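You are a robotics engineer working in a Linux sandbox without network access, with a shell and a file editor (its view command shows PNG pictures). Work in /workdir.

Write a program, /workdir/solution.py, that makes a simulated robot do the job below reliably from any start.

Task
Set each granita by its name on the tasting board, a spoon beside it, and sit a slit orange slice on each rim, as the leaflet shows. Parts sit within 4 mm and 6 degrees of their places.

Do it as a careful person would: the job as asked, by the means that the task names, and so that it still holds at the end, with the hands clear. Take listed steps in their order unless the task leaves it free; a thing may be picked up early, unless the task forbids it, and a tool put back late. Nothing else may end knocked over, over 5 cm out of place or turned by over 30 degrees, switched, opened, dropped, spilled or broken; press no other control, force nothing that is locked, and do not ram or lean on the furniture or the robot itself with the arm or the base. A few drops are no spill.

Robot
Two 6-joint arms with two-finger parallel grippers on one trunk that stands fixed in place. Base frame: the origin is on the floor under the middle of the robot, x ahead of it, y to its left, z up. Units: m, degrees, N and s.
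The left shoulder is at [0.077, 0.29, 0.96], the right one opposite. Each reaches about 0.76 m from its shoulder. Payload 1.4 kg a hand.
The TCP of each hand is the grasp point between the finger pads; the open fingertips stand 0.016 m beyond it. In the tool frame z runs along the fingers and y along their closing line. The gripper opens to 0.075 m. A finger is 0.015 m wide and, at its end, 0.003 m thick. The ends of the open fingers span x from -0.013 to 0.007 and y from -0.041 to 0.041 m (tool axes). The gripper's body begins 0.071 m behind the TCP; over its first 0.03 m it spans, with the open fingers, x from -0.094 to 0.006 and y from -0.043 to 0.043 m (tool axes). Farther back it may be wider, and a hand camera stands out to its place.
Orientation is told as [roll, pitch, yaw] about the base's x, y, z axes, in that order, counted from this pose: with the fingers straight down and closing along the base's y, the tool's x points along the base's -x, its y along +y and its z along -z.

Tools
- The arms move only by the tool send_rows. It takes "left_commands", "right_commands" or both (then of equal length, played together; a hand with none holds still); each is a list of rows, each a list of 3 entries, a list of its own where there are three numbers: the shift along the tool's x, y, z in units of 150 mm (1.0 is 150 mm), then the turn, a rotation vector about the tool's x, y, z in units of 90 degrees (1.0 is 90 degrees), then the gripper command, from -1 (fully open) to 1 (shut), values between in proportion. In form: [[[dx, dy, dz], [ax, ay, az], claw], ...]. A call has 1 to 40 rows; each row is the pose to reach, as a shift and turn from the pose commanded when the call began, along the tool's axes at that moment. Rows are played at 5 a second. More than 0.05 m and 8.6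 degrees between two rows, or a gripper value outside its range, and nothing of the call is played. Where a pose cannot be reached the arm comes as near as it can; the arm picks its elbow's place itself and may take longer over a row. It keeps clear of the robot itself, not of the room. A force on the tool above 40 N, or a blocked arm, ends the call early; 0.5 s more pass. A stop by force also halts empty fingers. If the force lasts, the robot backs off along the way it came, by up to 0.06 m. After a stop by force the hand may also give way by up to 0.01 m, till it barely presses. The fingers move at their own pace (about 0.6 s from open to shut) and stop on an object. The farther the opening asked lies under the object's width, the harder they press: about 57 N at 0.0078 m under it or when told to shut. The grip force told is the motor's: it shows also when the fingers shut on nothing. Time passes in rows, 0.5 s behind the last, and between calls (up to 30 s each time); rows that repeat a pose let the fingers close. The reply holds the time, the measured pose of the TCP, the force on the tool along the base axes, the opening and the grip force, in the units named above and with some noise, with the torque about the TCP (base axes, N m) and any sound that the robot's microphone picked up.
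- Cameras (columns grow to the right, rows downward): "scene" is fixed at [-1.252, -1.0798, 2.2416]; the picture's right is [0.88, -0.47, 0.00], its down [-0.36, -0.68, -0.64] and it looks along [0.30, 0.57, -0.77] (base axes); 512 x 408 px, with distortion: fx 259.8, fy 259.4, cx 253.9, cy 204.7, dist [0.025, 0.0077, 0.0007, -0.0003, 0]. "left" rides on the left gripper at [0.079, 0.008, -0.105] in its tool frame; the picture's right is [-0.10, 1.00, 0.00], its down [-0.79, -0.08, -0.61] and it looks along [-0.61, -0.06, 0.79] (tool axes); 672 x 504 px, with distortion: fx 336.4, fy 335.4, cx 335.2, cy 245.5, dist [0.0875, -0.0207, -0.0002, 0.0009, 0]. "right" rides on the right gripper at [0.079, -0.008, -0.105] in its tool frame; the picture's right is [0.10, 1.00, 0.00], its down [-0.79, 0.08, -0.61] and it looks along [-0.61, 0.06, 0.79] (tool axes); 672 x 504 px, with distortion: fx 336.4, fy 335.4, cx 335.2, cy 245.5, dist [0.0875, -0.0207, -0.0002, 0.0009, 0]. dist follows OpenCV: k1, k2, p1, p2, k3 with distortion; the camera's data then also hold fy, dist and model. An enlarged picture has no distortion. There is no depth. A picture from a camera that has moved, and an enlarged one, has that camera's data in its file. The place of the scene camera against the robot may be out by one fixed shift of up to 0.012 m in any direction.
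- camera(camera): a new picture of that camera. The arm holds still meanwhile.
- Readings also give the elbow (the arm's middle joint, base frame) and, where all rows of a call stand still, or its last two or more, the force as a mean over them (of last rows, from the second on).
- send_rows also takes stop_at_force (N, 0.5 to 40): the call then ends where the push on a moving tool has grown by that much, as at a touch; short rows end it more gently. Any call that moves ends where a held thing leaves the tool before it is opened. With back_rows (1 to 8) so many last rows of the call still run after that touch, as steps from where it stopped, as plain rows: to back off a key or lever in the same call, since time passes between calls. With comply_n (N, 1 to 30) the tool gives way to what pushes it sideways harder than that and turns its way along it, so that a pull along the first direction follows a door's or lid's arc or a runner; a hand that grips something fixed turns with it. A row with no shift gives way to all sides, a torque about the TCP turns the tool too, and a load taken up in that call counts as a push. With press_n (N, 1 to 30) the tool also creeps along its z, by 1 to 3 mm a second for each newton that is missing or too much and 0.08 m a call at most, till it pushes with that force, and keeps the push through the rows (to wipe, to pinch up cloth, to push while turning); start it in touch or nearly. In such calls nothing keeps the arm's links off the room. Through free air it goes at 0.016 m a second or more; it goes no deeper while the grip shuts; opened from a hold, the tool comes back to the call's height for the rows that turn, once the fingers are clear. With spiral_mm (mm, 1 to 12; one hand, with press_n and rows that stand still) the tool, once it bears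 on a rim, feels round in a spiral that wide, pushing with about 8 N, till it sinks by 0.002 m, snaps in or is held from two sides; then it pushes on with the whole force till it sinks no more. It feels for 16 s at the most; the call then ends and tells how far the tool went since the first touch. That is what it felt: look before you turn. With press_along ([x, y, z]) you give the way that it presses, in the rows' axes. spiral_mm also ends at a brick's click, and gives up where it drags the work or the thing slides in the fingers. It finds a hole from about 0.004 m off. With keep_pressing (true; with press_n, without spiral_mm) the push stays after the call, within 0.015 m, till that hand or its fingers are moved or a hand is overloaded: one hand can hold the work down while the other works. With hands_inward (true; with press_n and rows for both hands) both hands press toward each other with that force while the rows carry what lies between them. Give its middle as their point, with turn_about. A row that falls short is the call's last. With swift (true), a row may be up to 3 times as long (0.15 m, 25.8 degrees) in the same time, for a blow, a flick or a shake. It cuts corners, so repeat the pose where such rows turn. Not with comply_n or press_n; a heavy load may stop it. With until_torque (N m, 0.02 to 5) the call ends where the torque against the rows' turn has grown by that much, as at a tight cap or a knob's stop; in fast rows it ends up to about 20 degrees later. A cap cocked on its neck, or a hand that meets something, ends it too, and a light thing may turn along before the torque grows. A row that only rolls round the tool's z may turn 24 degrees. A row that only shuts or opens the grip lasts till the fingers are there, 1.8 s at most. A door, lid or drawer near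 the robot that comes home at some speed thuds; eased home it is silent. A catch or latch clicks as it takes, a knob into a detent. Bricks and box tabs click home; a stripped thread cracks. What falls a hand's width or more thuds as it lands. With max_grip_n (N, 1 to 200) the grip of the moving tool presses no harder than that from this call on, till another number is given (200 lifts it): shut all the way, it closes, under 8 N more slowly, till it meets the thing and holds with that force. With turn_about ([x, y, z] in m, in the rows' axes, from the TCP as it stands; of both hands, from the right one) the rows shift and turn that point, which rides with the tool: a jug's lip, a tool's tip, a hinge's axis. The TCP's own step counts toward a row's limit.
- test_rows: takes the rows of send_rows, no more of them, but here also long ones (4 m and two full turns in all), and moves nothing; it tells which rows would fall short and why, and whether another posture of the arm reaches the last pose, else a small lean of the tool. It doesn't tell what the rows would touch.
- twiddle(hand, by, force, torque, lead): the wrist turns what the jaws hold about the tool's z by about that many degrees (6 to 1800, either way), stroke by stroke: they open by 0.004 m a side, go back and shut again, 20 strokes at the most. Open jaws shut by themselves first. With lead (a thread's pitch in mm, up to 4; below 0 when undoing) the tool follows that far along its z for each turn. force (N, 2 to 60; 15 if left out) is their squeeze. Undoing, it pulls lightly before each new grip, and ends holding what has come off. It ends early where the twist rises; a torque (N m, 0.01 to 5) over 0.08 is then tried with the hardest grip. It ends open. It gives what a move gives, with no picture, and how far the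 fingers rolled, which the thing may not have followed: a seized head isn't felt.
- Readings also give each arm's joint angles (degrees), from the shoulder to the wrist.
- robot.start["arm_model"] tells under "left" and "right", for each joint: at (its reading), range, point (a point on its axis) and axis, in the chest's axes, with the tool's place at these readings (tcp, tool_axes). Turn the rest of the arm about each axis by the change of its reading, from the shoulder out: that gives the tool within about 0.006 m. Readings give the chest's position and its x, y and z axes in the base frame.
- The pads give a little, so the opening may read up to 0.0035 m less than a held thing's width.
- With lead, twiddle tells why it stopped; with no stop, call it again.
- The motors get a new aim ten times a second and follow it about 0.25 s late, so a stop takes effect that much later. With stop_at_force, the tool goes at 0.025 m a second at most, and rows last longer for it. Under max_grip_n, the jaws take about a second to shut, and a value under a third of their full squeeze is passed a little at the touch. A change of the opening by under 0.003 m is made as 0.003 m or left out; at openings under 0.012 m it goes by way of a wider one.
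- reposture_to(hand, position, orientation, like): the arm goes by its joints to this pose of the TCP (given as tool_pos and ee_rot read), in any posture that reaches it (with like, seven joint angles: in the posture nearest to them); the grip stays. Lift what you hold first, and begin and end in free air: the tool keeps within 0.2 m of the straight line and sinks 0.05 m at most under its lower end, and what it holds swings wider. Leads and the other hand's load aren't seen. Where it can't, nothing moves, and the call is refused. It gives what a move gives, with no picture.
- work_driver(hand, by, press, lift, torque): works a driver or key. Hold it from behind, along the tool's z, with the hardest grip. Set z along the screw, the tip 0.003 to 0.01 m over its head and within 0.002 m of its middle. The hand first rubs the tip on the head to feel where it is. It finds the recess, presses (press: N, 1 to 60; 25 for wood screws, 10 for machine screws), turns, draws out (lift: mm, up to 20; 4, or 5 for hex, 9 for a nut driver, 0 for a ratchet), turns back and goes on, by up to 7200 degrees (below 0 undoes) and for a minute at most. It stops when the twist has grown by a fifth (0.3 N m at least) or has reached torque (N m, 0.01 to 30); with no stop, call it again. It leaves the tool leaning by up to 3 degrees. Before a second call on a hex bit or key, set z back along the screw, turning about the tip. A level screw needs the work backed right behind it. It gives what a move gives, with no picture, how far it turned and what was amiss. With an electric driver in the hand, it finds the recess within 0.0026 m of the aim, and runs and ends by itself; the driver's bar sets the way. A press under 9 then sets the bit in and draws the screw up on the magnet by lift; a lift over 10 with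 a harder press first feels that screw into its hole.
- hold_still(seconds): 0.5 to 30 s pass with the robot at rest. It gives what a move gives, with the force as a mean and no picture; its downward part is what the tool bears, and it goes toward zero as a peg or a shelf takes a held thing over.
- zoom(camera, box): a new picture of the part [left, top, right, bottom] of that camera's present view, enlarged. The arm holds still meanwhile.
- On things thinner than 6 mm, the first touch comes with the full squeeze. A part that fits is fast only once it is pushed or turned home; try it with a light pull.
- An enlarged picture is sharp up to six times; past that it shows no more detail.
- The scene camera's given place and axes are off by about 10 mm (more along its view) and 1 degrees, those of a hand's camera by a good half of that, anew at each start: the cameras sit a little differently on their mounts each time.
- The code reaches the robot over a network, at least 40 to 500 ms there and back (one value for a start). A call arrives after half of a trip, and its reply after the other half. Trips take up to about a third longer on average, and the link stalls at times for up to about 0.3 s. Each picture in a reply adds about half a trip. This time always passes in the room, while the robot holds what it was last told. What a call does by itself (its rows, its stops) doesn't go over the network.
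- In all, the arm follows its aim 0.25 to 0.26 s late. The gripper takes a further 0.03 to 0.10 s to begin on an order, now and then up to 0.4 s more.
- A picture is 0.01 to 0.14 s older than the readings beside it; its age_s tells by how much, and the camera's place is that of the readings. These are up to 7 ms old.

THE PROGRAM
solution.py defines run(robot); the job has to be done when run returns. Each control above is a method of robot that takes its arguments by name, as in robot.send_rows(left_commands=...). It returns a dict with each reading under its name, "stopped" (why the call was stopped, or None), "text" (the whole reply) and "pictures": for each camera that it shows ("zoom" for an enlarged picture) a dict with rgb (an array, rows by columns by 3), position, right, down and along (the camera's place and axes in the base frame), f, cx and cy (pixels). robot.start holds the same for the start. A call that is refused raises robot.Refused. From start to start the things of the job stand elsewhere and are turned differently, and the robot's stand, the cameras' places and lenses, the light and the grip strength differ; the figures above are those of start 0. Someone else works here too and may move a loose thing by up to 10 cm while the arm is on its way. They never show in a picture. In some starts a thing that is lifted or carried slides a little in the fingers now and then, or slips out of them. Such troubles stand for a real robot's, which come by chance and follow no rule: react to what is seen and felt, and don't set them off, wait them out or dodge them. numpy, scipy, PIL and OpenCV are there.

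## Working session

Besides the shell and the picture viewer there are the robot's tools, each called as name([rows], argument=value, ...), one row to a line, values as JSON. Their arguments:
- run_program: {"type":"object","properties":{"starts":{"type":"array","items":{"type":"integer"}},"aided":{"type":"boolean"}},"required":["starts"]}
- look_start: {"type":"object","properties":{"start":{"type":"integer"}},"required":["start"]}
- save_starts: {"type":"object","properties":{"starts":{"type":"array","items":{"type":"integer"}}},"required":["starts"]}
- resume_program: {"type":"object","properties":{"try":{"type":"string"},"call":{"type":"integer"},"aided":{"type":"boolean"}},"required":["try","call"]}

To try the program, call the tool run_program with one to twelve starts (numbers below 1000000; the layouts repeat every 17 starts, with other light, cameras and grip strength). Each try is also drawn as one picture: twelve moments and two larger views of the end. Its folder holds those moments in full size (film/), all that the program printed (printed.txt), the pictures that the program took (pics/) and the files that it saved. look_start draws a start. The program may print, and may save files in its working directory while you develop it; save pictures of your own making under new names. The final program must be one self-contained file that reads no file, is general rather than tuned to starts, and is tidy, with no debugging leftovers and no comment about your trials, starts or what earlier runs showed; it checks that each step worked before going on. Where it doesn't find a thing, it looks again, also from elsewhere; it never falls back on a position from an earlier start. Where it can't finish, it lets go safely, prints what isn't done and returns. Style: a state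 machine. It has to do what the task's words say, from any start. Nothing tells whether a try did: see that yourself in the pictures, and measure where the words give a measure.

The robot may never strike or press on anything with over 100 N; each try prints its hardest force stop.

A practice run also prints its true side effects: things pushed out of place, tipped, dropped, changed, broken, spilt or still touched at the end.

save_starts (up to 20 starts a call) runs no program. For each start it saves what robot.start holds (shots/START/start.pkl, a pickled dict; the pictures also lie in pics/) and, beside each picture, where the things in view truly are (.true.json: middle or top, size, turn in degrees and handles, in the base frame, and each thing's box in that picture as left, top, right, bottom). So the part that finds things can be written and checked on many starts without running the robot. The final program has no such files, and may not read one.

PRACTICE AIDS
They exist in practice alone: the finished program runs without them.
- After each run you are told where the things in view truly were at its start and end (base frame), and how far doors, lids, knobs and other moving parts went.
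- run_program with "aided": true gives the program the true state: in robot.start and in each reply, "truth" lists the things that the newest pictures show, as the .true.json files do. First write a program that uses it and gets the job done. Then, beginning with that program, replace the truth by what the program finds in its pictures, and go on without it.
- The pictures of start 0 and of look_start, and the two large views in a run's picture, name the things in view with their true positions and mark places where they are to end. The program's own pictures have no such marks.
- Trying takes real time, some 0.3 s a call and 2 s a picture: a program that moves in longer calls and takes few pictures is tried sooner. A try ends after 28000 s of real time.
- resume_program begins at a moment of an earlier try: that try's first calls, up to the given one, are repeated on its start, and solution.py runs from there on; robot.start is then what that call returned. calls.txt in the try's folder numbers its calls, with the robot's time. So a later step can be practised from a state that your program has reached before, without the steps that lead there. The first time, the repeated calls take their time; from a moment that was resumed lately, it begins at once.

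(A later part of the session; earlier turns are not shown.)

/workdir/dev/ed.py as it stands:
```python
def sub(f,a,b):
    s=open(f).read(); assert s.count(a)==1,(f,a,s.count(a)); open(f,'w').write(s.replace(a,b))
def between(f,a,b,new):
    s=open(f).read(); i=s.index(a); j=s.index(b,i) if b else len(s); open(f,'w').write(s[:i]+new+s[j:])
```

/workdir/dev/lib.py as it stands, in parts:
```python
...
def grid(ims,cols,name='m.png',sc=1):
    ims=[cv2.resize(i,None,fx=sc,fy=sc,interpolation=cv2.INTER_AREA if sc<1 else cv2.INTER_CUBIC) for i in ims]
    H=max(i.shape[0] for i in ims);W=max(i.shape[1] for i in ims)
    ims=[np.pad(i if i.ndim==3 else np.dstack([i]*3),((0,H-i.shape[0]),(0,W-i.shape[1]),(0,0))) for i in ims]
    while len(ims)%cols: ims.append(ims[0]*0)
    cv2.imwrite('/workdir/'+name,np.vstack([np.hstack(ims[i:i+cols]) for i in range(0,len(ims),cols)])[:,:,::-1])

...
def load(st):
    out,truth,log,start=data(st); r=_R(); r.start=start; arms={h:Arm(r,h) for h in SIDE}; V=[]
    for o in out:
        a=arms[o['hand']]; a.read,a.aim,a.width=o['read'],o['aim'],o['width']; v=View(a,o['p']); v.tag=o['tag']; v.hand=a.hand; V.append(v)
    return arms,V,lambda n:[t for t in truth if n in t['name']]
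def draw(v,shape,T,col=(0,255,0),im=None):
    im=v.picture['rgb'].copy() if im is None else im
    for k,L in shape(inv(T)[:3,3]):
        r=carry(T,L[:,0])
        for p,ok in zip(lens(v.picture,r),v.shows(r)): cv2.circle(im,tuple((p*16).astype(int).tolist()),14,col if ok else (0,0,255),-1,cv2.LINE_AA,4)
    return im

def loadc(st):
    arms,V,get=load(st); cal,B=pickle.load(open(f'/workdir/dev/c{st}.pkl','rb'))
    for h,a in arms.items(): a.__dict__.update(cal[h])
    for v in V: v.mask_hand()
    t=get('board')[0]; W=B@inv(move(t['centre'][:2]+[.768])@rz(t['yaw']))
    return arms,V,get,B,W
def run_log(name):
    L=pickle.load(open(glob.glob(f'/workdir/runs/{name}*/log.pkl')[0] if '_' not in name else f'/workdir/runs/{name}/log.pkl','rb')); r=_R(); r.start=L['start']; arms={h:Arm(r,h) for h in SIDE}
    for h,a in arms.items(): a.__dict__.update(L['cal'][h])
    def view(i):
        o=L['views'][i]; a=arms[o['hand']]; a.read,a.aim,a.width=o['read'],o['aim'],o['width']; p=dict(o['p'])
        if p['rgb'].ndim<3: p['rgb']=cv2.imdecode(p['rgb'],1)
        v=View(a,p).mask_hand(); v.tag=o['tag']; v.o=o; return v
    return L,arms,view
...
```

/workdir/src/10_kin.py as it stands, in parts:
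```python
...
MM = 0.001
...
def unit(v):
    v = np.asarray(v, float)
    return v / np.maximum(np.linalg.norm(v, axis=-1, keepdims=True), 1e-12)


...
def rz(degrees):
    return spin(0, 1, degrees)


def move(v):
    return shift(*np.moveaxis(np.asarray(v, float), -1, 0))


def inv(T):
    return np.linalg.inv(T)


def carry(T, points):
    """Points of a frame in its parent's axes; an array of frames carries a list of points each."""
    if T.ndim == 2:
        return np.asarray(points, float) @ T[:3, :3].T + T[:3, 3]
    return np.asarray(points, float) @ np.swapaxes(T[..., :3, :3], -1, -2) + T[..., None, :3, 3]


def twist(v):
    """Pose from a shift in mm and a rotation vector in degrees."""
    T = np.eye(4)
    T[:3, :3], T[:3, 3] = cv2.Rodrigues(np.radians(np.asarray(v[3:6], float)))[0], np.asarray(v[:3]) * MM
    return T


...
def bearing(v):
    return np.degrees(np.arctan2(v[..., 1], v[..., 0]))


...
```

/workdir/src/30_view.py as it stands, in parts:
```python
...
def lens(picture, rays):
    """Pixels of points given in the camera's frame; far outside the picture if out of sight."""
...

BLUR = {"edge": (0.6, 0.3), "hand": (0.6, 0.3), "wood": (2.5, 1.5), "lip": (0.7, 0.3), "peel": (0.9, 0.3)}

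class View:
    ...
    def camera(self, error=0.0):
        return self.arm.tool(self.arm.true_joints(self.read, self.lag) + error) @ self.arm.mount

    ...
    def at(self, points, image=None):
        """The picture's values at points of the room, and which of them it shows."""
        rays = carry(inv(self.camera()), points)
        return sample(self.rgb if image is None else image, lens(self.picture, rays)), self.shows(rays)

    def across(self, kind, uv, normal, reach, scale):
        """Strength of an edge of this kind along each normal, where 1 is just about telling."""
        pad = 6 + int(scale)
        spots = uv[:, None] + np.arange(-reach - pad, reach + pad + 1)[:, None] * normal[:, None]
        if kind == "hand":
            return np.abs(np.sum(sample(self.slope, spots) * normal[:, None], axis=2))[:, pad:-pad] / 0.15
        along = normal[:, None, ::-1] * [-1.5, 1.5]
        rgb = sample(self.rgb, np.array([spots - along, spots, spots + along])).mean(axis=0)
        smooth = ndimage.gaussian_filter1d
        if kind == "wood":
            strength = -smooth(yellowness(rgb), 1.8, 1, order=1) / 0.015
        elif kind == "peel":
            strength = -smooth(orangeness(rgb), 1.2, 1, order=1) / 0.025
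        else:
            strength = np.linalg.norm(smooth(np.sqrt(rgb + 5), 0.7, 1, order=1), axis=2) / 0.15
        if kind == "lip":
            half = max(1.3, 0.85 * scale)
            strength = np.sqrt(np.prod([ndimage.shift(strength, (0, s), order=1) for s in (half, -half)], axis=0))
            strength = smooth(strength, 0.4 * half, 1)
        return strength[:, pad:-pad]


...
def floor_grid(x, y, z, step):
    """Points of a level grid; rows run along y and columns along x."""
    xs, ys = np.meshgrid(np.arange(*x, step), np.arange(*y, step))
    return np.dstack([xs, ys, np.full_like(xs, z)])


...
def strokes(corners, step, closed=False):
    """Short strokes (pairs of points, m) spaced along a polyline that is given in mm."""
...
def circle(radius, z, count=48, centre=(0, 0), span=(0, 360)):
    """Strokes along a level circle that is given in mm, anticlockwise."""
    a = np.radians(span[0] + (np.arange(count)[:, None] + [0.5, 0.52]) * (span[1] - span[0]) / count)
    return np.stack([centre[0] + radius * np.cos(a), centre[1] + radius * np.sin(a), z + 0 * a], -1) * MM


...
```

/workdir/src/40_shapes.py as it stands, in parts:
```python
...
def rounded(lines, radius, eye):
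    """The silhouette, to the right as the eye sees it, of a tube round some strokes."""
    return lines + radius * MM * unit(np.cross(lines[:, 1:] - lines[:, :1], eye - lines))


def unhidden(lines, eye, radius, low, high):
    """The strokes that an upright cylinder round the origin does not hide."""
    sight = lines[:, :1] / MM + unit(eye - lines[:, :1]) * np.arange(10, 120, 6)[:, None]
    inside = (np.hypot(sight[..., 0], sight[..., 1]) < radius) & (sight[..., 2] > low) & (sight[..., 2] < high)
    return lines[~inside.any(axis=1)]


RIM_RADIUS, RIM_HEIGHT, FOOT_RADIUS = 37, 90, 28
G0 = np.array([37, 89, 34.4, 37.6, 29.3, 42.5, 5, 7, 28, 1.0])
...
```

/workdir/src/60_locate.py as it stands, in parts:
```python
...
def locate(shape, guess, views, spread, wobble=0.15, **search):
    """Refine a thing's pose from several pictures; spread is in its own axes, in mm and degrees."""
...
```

View /workdir/m.png

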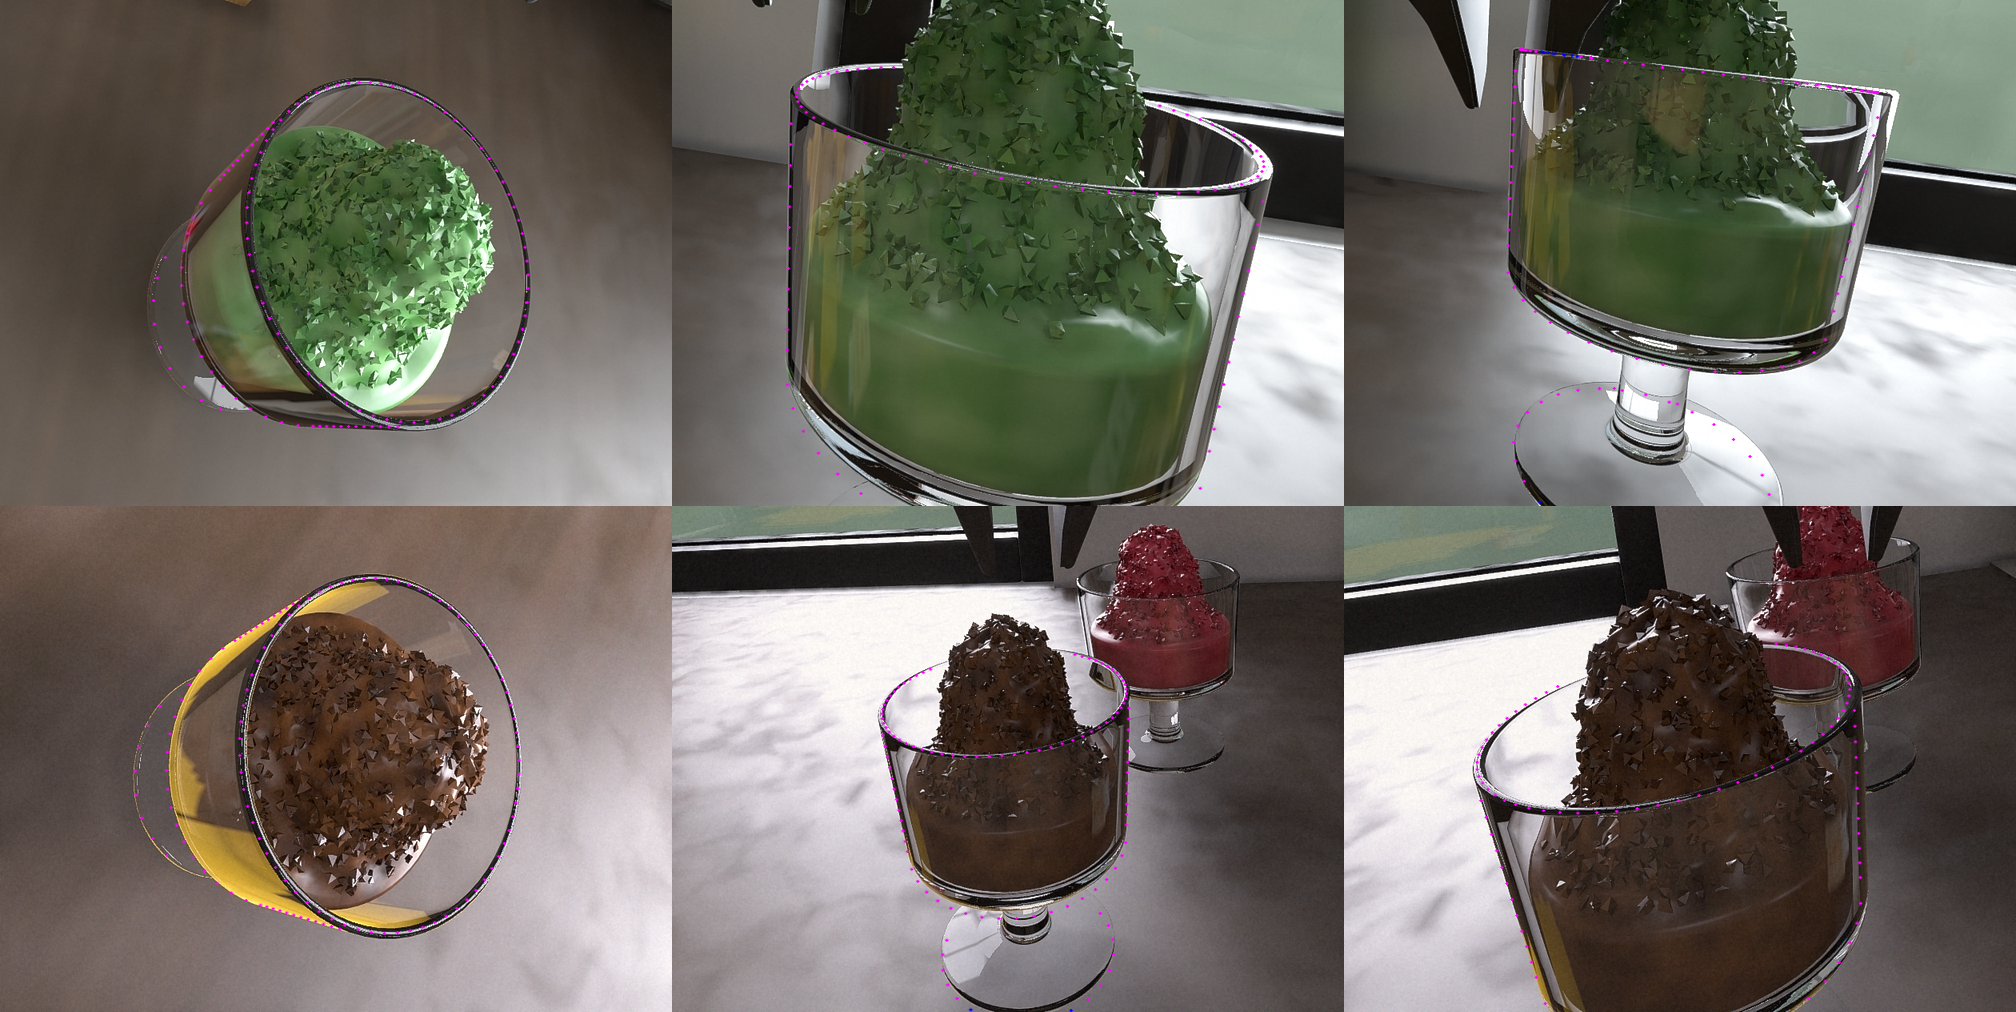

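```bash
cd /workdir; cat > t.py <<'E'
exec(open('dev/lib.py').read())
from scipy.optimize import least_squares
def tw(L,v):
    tb=[t for t in v.o['truth'].values() if 'tasting board' in t['name']][0]
    return L['board']@inv(move(tb['centre'][:2]+[.768])@rz(tb['yaw']))
D=[('011',41,'mint',(1344,0),dict(lip=[(1560,56),(1700,71),(1850,88)],side=[(1513,70),(1511,160),(1508,250),(1895,110),(1871,220),(1847,325)],bot=[(1515,287),(1560,328),(1640,360),(1730,374),(1800,366),(1835,348)],foot=[(1514,440),(1535,398),(1590,382),(1720,410),(1770,460),(1783,495),(1530,492)],stem=[(1622,370),(1620,400),(1689,385),(1686,410)])),
('013',37,'coffee',(672,506),dict(lip=[(882,716),(900,679),(930,663),(1090,655),(1120,674),(1127,695),(1100,733),(1030,754),(960,755),(905,741)],side=[(882,735),(893,790),(906,850),(1130,720),(1128,780),(1126,830)],bot=[(915,872),(950,898),(1020,908),(1080,893),(1115,865)],foot=[(944,950),(960,990),(1030,1010),(1090,990),(1111,940),(1100,912),(952,920)],stem=[])),
('013',36,'coffee',(0,506),dict(lip=[(243,760),(280,630),(372,578),(480,630),(519,760),(480,885),(378,935),(280,885)],side=[(250,630),(250,905)],bot=[(170,770),(185,700),(185,840)],foot=[(134,780),(152,715),(152,842)],stem=[])),
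('011',37,'mint',(0,0),dict(lip=[(250,220),(280,120),(360,81),(470,135),(528,290),(495,390),(415,428),(300,370)],side=[(240,155),(340,428)],bot=[(182,280),(205,365),(240,405)],foot=[(148,300),(170,370),(165,245)],stem=[]))]
I=[]
for r,i,n,o,pts in D:
    L,arms,view=run_log(r); v=view(i); t=[t for t in v.o['truth'].values() if n in t['name']][0]
    I.append((v,inv(v.camera())@tw(L,v)@move(t['centre'][:2]+[.75]),{k:np.array([671,503])-(np.array(p)-o)*[1,504/506] for k,p in pts.items() if p}))
def curves(g,eye):
    towards, far = bearing(eye), np.hypot(*eye[:2]) / MM
    half = np.degrees(np.arccos(min(1, (31 + 0.08 * eye[2] / MM) / far)))
    return dict(lip=circle(37,g[1],200),foot=circle(g[8],1,200),bot=rounded(circle(g[4], g[5], 100, span=(towards - half, towards + half)), g[6], eye),
      side=np.vstack([carry(rz(towards + s * half), strokes([(g[2], 0, 44), (g[3], 0, 86)], 1)) for s in(1,-1)]),stem=np.vstack([carry(rz(towards + s * 88), strokes([(g[7], 0, 14), (g[7], 0, 32)], 3)) for s in(1,-1)]))
def res(x):
    o=[(x[:10]-G0)/20]
    for k,(v,T,P) in enumerate(I):
        e=x[10+5*k:15+5*k]; T=T@twist([*e,0]); C=curves(x,inv(T)[:3,3]); o.append(e/[4,4,3,.4,.4])
        for n,p in P.items():
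            uv=lens(v.picture,carry(T,C[n])); j=np.linalg.norm(uv[None,:,0]-p[:,None],axis=2).argmin(1); t=unit(uv[j,1]-uv[j,0]); d=p-uv[j,0]; o.append(t[:,0]*d[:,1]-t[:,1]*d[:,0])
    return np.hstack(o)
r=least_squares(res,np.r_[G0,np.zeros(20)],loss='soft_l1');print(r.x[:10]);print(r.x[10:].reshape(-1,5),np.std(r.fun),np.abs(r.fun).max())
E
python3 t.py; grep -o '"places.*' -r shots/0/pics/*.true.json | head -c 1500; python3 -c "
import json;d=json.load(open('/workdir/shots/0/pics/000_right.true.json'));print(d.keys())"
```

```text
[37.   84.97 34.55 37.68 28.44 41.91  6.09  7.04 28.17  1.  ]
[[-1.88 -2.01  1.17 -0.39 -0.94]
 [-0.84  1.53  1.02  0.22 -1.03]
 [-1.61  2.29 -0.33  0.29 -0.01]
 [-1.68 -2.75  0.71  0.21 -0.28]] 1.7693043026864212 8.189586490397136
dict_keys(['time_s', 'things'])
```

```bash
cd /workdir; python3 - <<'E'
exec(open('dev/ed.py').read())
f='src/40_shapes.py'
between(f,'RIM_RADIUS, RIM_HEIGHT','def slot_pose','''RIM_RADIUS, RIM_HEIGHT, FOOT_RADIUS = 37, 86, 28


def glass_edges(eye):
    """The lip, and the silhouettes of bowl, stem and foot."""
    towards, far = bearing(eye), np.hypot(*eye[:2]) / MM + 1
    half = np.degrees(np.arccos(min(1, (31 + 0.08 * eye[2] / MM) / far)))
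    bowl, base = [], [circle(FOOT_RADIUS, 1, 48)]
    if half > 50:
        bowl.append(rounded(circle(28.4, 41.9, 18, span=(towards - half, towards + half)), 6, eye))
        for side in (1, -1):
            bowl.append(carry(rz(towards + side * half), strokes([(34.5, 0, 44), (37.5, 0, 83)], 3.5)))
            base.append(carry(rz(towards + side * 88), strokes([(7, 0, 12), (7, 0, 32)], 2)))
    return [("lip", unhidden(circle(RIM_RADIUS, RIM_HEIGHT - 1, 64), eye, 21, 70, 102)),
            ("edge", np.vstack(bowl + [unhidden(np.vstack(base), eye, 35, 38, 86)]))]


''')
E
cat >> dev/lib.py <<'E'
def tw(L,v):
    tb=[t for t in v.o['truth'].values() if 'tasting board' in t['name']][0]
    return L['board']@inv(move(tb['centre'][:2]+[.768])@rz(tb['yaw']))
E
cat > t.py <<'E'
exec(open('dev/lib.py').read())
inst=[]
for r,idx,n in (('013',(36,37,38),'coffee'),('011',(37,38,39,41,42),'mint')):
    L,arms,view=run_log(r); vs=[view(i) for i in idx]
    t=[t for t in vs[0].o['truth'].values() if n in t['name']][0]
    inst.append([vs,tw(L,vs[0])@move(t['centre'][:2]+[.75])])
ims=[]
for vs,P in inst:
    P,f=locate(glass_edges,P,vs[:2],[4,4,2,.5,.5,.01]);print(f.x,f.match)
    for v in vs:
        Q,f=locate(glass_edges,P,[v],[2,2,2,2,2,.01]); print('  ',f.x[:5],f.match)
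C=inv(v.camera())@Q;B=L['board'];W=tw(L,v)
for i in range(43,50):
    v=view(i)
    Q,f=locate(glass_edges,v.camera()@C if i<48 else Q,[v],[5,5,3,4,4,.01]); t=[t for t in v.o['truth'].values() if n in t['name']][0]
    print(i,f.x[:5],round(f.match,2),'foot',(inv(B)@Q)[:3,3]/MM,'mid',carry(inv(B)@Q,[0,0,.0535])/MM,np.degrees(np.arccos(Q[2,2])).round(1),'true',carry(inv(B)@W,t['centre'])/MM,t['tilt'])
    ims.append(draw(v,glass_edges,inv(v.camera())@Q,(255,0,255))[::-1,::-1])
grid(ims[:1]+ims[2:],3)
E
python3 t.py
```

```text
[-1.54  2.09 -0.04  0.44 -0.03 -0.   -0.21  0.15 -0.13 -0.06] 0.7542802172761082
   [ 0.04  0.72 -0.27 -0.18 -0.44] 0.8411635575494997
   [ 0.17 -0.53  0.12  0.11  0.32] 0.7059502209769078
   [ 0.56 -1.7   0.57 -0.58  0.23] 0.7212674417262273
[-2.32 -2.77  1.09 -0.31  0.14 -0.    0.02  0.08 -0.03  0.16] 0.7055988289202982
   [ 0.7   0.85 -0.32  0.9  -0.81] 0.7496233192485322
   [ 0.32 -0.48  0.49 -0.32  0.05] 0.7401898138939038
   [ 1.11  1.06 -0.33 -0.3  -0.61] 0.742423853071399
   [ 1.98  1.08 -0.27  0.1  -0.33] 0.7444993894025432
   [-0.68  3.35 -0.12  0.36 -0.53] 0.7250099758959803
43 [ 1.45  1.82 -0.95  1.89  0.48] 0.74 foot [341.02  83.6    6.93] mid [343.36  84.52  60.37] 2.7 true [339.  85.  59.] 2
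44 [0.06 2.07 0.04 1.49 0.07] 0.66 foot [30.53 19.48 24.09] mid [33.03 19.78 77.53] 2.7 true [31. 19. 74.] 3
45 [ 0.87  2.48 -0.38  1.49 -0.06] 0.7 foot [30.18 20.35 23.79] mid [32.67 20.52 77.23] 2.7 true [31. 19. 74.] 3
46 [ 2.66  2.72 -1.42  1.66  0.31] 0.71 foot [30.04 22.02  4.58] mid [32.21 21.93 58.04] 2.3 true [33. 20. 57.] 2
47 [ 2.9   2.53 -1.46  1.41  0.23] 0.71 foot [28.37 24.53  0.51] mid [30.12 24.04 53.98] 2.0 true [30. 21. 53.] 2
48 [-1.51  1.06 -1.05  3.83 -2.99] 0.62 foot [27.13 23.14 -0.51] mid [32.15 19.52 52.63] 6.7 true [31. 19. 52.] 7
49 [ 2.23 -0.57  0.15 -0.17 -0.85] 0.83 foot [27.94 25.29 -0.29] mid [32.72 20.9  52.82] 7.0 true [31. 19. 52.] 7
```

View /workdir/m.png

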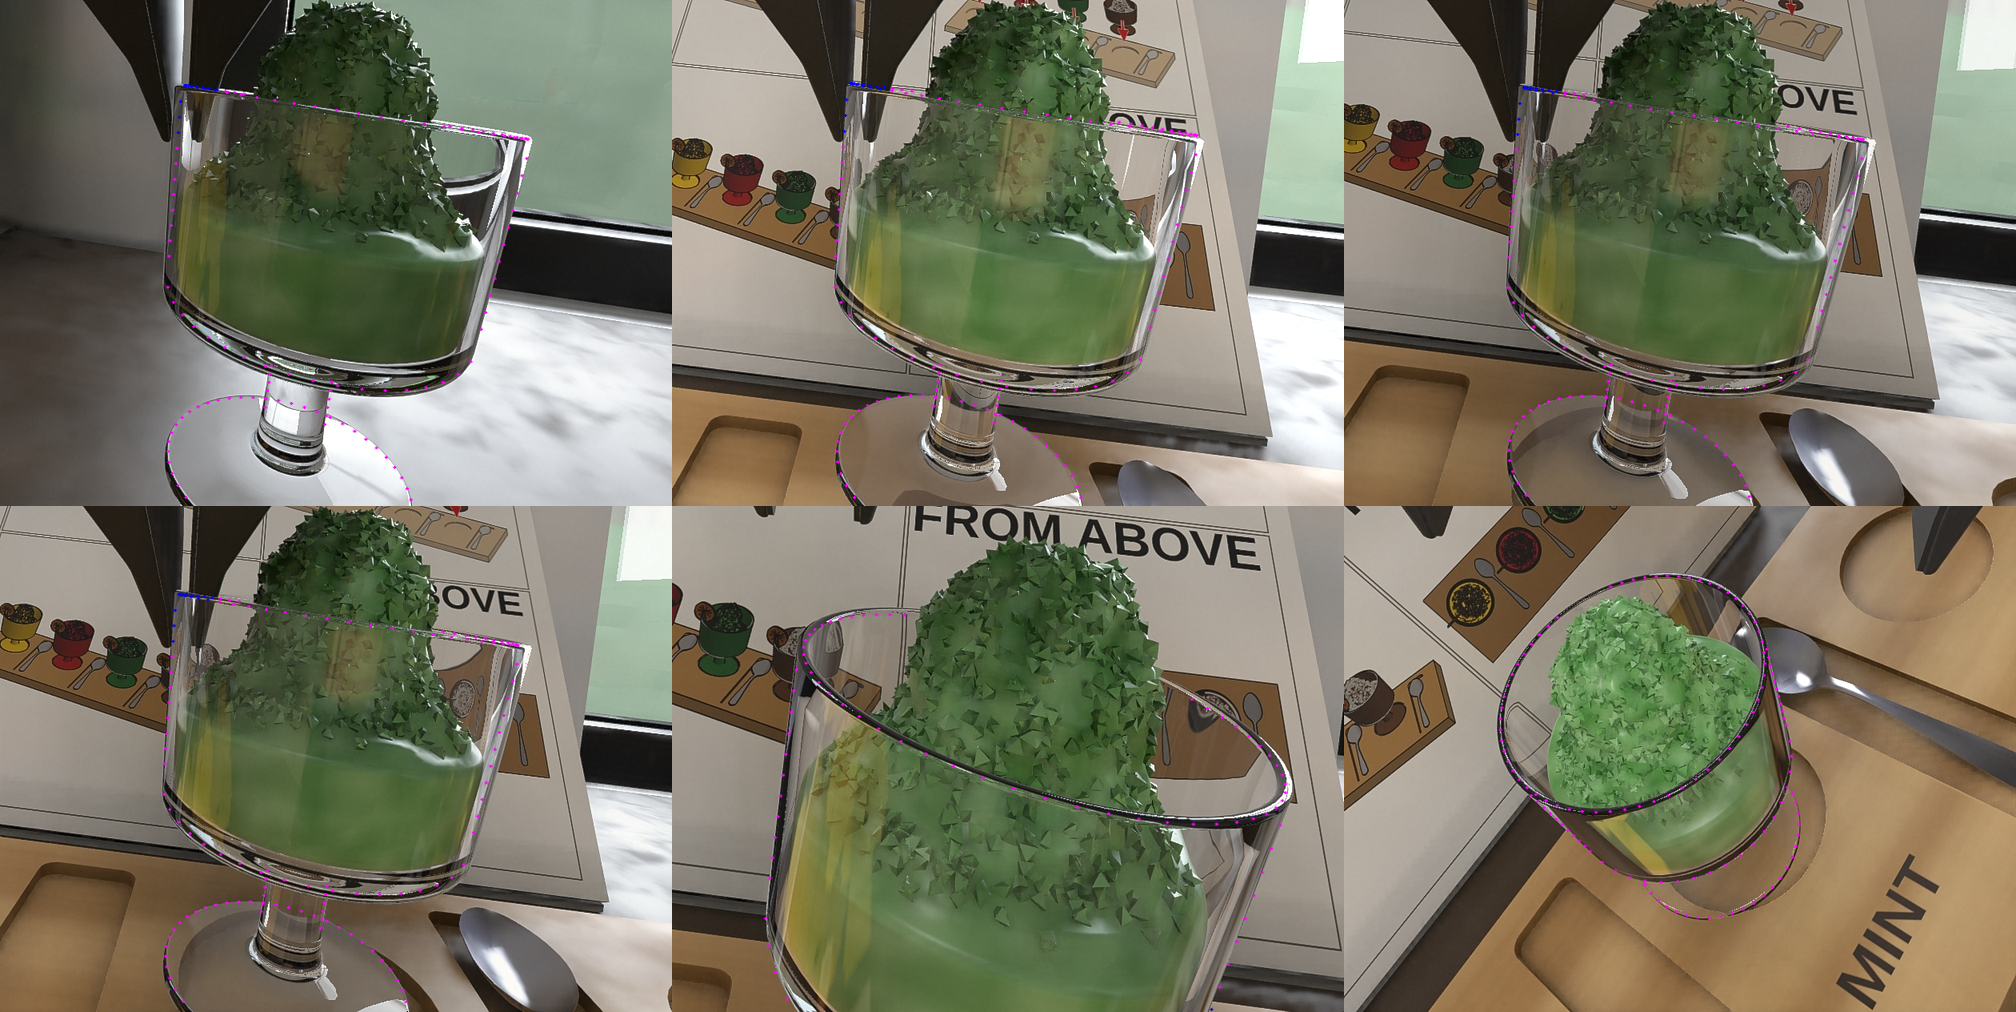

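```bash
cd /workdir; python3 - <<'E'
exec(open('dev/ed.py').read())
f='src/40_shapes.py'
sub(f,"(37.5, 0, 83)], 3.5)","(37.5, 0, 83)][::side], 3.5)")
sub(f,"(7, 0, 32)], 2)","(7, 0, 32)][::side], 2)")
sub(f,'''("edge", np.vstack(bowl +''','''("outer", np.vstack(bowl +''')
f='src/30_view.py'
sub(f,'''        if kind == "lip":''','''        if kind == "outer":
            strength = 3 * np.tanh(strength / 3) + 0.02 * strength
            beyond = np.max([np.roll(strength, -k, axis=1) for k in range(4, pad + 1)], axis=0)
            peaks = (strength > np.roll(strength, 1, axis=1)) & (strength >= np.roll(strength, -1, axis=1))
            strength = strength * ndimage.maximum_filter1d(peaks / np.maximum(1, 0.5 + beyond), 3, axis=1)
        if kind == "lip":''')
sub(f,"pad = 6 + int(scale)","pad = 6 + int(2 * scale)")
sub(f,'BLUR = {"edge": (0.6, 0.3), ','BLUR = {"edge": (0.6, 0.3), "outer": (0.6, 0.3), ')
E
python3 t.py
```

```text
[-1.69  2.11  0.1   0.38  0.08 -0.   -0.18  0.18 -0.11 -0.08] 0.6778074834740144
   [-0.21  0.98 -0.28  0.09 -0.31] 0.7551478736057777
   [ 0.3  -0.53 -0.03  0.17  0.17] 0.6372124426912517
   [ 0.62 -1.67  0.4  -0.5   0.17] 0.6705709366689059
[-2.41 -2.77  1.18 -0.28  0.12 -0.    0.03  0.08 -0.01  0.16] 0.6833091133385207
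   [ 0.23  0.63 -0.22  0.75 -0.46] 0.6863321519367953
   [ 0.36 -0.34  0.53 -0.3   0.01] 0.7362674445224013
   [ 0.95  1.07 -0.47 -0.33 -0.48] 0.6818967976835928
   [ 0.56  1.19 -0.21  0.17 -0.71] 0.6404255183078548
   [-0.46  3.42 -0.09  0.39 -0.74] 0.6538530873299578
43 [ 0.14  2.18 -0.97  1.48 -0.11] 0.62 foot [340.58  82.41   7.04] mid [342.59  82.58  60.5 ] 2.2 true [339.  85.  59.] 2
44 [-0.98  2.46  0.02  1.51  0.09] 0.48 foot [29.99 18.61 24.21] mid [32.54 18.71 77.65] 2.7 true [31. 19. 74.] 3
45 [ 0.04  2.41 -0.44  1.43 -0.53] 0.55 foot [30.11 19.66 23.85] mid [32.53 19.18 77.3 ] 2.6 true [31. 19. 74.] 3
46 [ 0.37  2.61 -0.82  1.7  -0.66] 0.52 foot [29.86 19.86  5.3 ] mid [32.   18.66 58.74] 2.6 true [33. 20. 57.] 2
47 [ 1.66  2.63 -1.57  1.8  -0.97] 0.56 foot [28.08 23.44  0.52] mid [30.11 21.59 53.95] 2.9 true [30. 21. 53.] 2
48 [-0.11  0.56 -1.01  3.11 -1.93] 0.58 foot [27.47 23.42 -0.47] mid [32.2  19.49 52.68] 6.6 true [31. 19. 52.] 7
49 [ 1.85 -0.25  0.14  0.1  -0.48] 0.74 foot [27.92 25.22 -0.24] mid [32.7  20.83 52.87] 7.0 true [31. 19. 52.] 7
```

```bash
cd /workdir; cat > t.py <<'E'
exec(open('dev/lib.py').read())
ims=[]
for st in (2,10):
  arms,V,get,B,W=loadc(st)
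  for n,zs in (('spoon rest',(6,14)),('garnish rail',(3,34))):
    t=get(n)[0]; P=W@move(t['centre'][:2]+[.75])@rz(t['yaw']); vs=[v for v in V if v.tag==n]
    w,h=np.array(t['size'][:2])*500
    P,f=locate(lambda e:[('edge',strokes([(-w,-h,zs[0]),(w,-h,zs[0]),(w,h,zs[0]),(-w,h,zs[0])],4,True))],P,vs,[3,3,3,.1,.1,1]);print(t['size'],f.x[:6],f.match)
    for z in zs:
        G=carry(P,floor_grid((-.1,.1),(-.07,.07),z*MM,.00025))[::-1]
        im=np.mean([v.at(G)[0] for v in vs],0).astype(np.uint8).copy()
        for x in range(0,800,40):
            for y in range(0,560,40): cv2.circle(im,(x,y),1,(255,0,0),-1)
        ims.append(im)
grid(ims[:4],2)
E
python3 t.py
```

```text
[0.17, 0.104, 0.014] [ 1.07 -2.46 -0.31 -0.03 -0.05  0.2 ] 0.5772454295963233
[0.15, 0.044, 0.034] [ 1.21  0.15  1.57  0.02 -0.09  0.47] 0.8874514673048723
[0.17, 0.104, 0.014] [0. 0. 0. 0. 0. 0.] 0.0
numpy/_core/fromnumeric.py:3860: RuntimeWarning: Mean of empty slice.
  return _methods._mean(a, axis=axis, dtype=dtype,
numpy/_core/_methods.py:144: RuntimeWarning: invalid value encountered in scalar divide
  ret = ret.dtype.type(ret / rcount)
/workdir/t.py:11: RuntimeWarning: invalid value encountered in cast
  im=np.mean([v.at(G)[0] for v in vs],0).astype(np.uint8).copy()
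Traceback (most recent call last):
  File "/workdir/t.py", line 13, in <module>
    for y in range(0,560,40): cv2.circle(im,(x,y),1,(255,0,0),-1)
                              ~~~~~~~~~~^^^^^^^^^^^^^^^^^^^^^^^^^
cv2.error: OpenCV(4.12.0) :-1: error: (-5:Bad argument) in function 'circle'
> Overload resolution failed:
>  - img is not a numpy array, neither a scalar
>  - Expected Ptr<cv::UMat> for argument 'img'
```

View /workdir/m.png

```text
The path /workdir/m.png does not exist. Please provide a valid path.
```

```bash
cd /workdir; sed -i 's/for st in (2,10)/for st in (6,)/' t.py; python3 t.py
```

```text
[0.17, 0.104, 0.014] [-0.25 -0.15 -0.23 -0.04  0.03  0.4 ] 0.6311389869739132
[0.15, 0.044, 0.034] [-0.86  0.18  0.49 -0.03 -0.04  0.17] 0.8357800500796401
```

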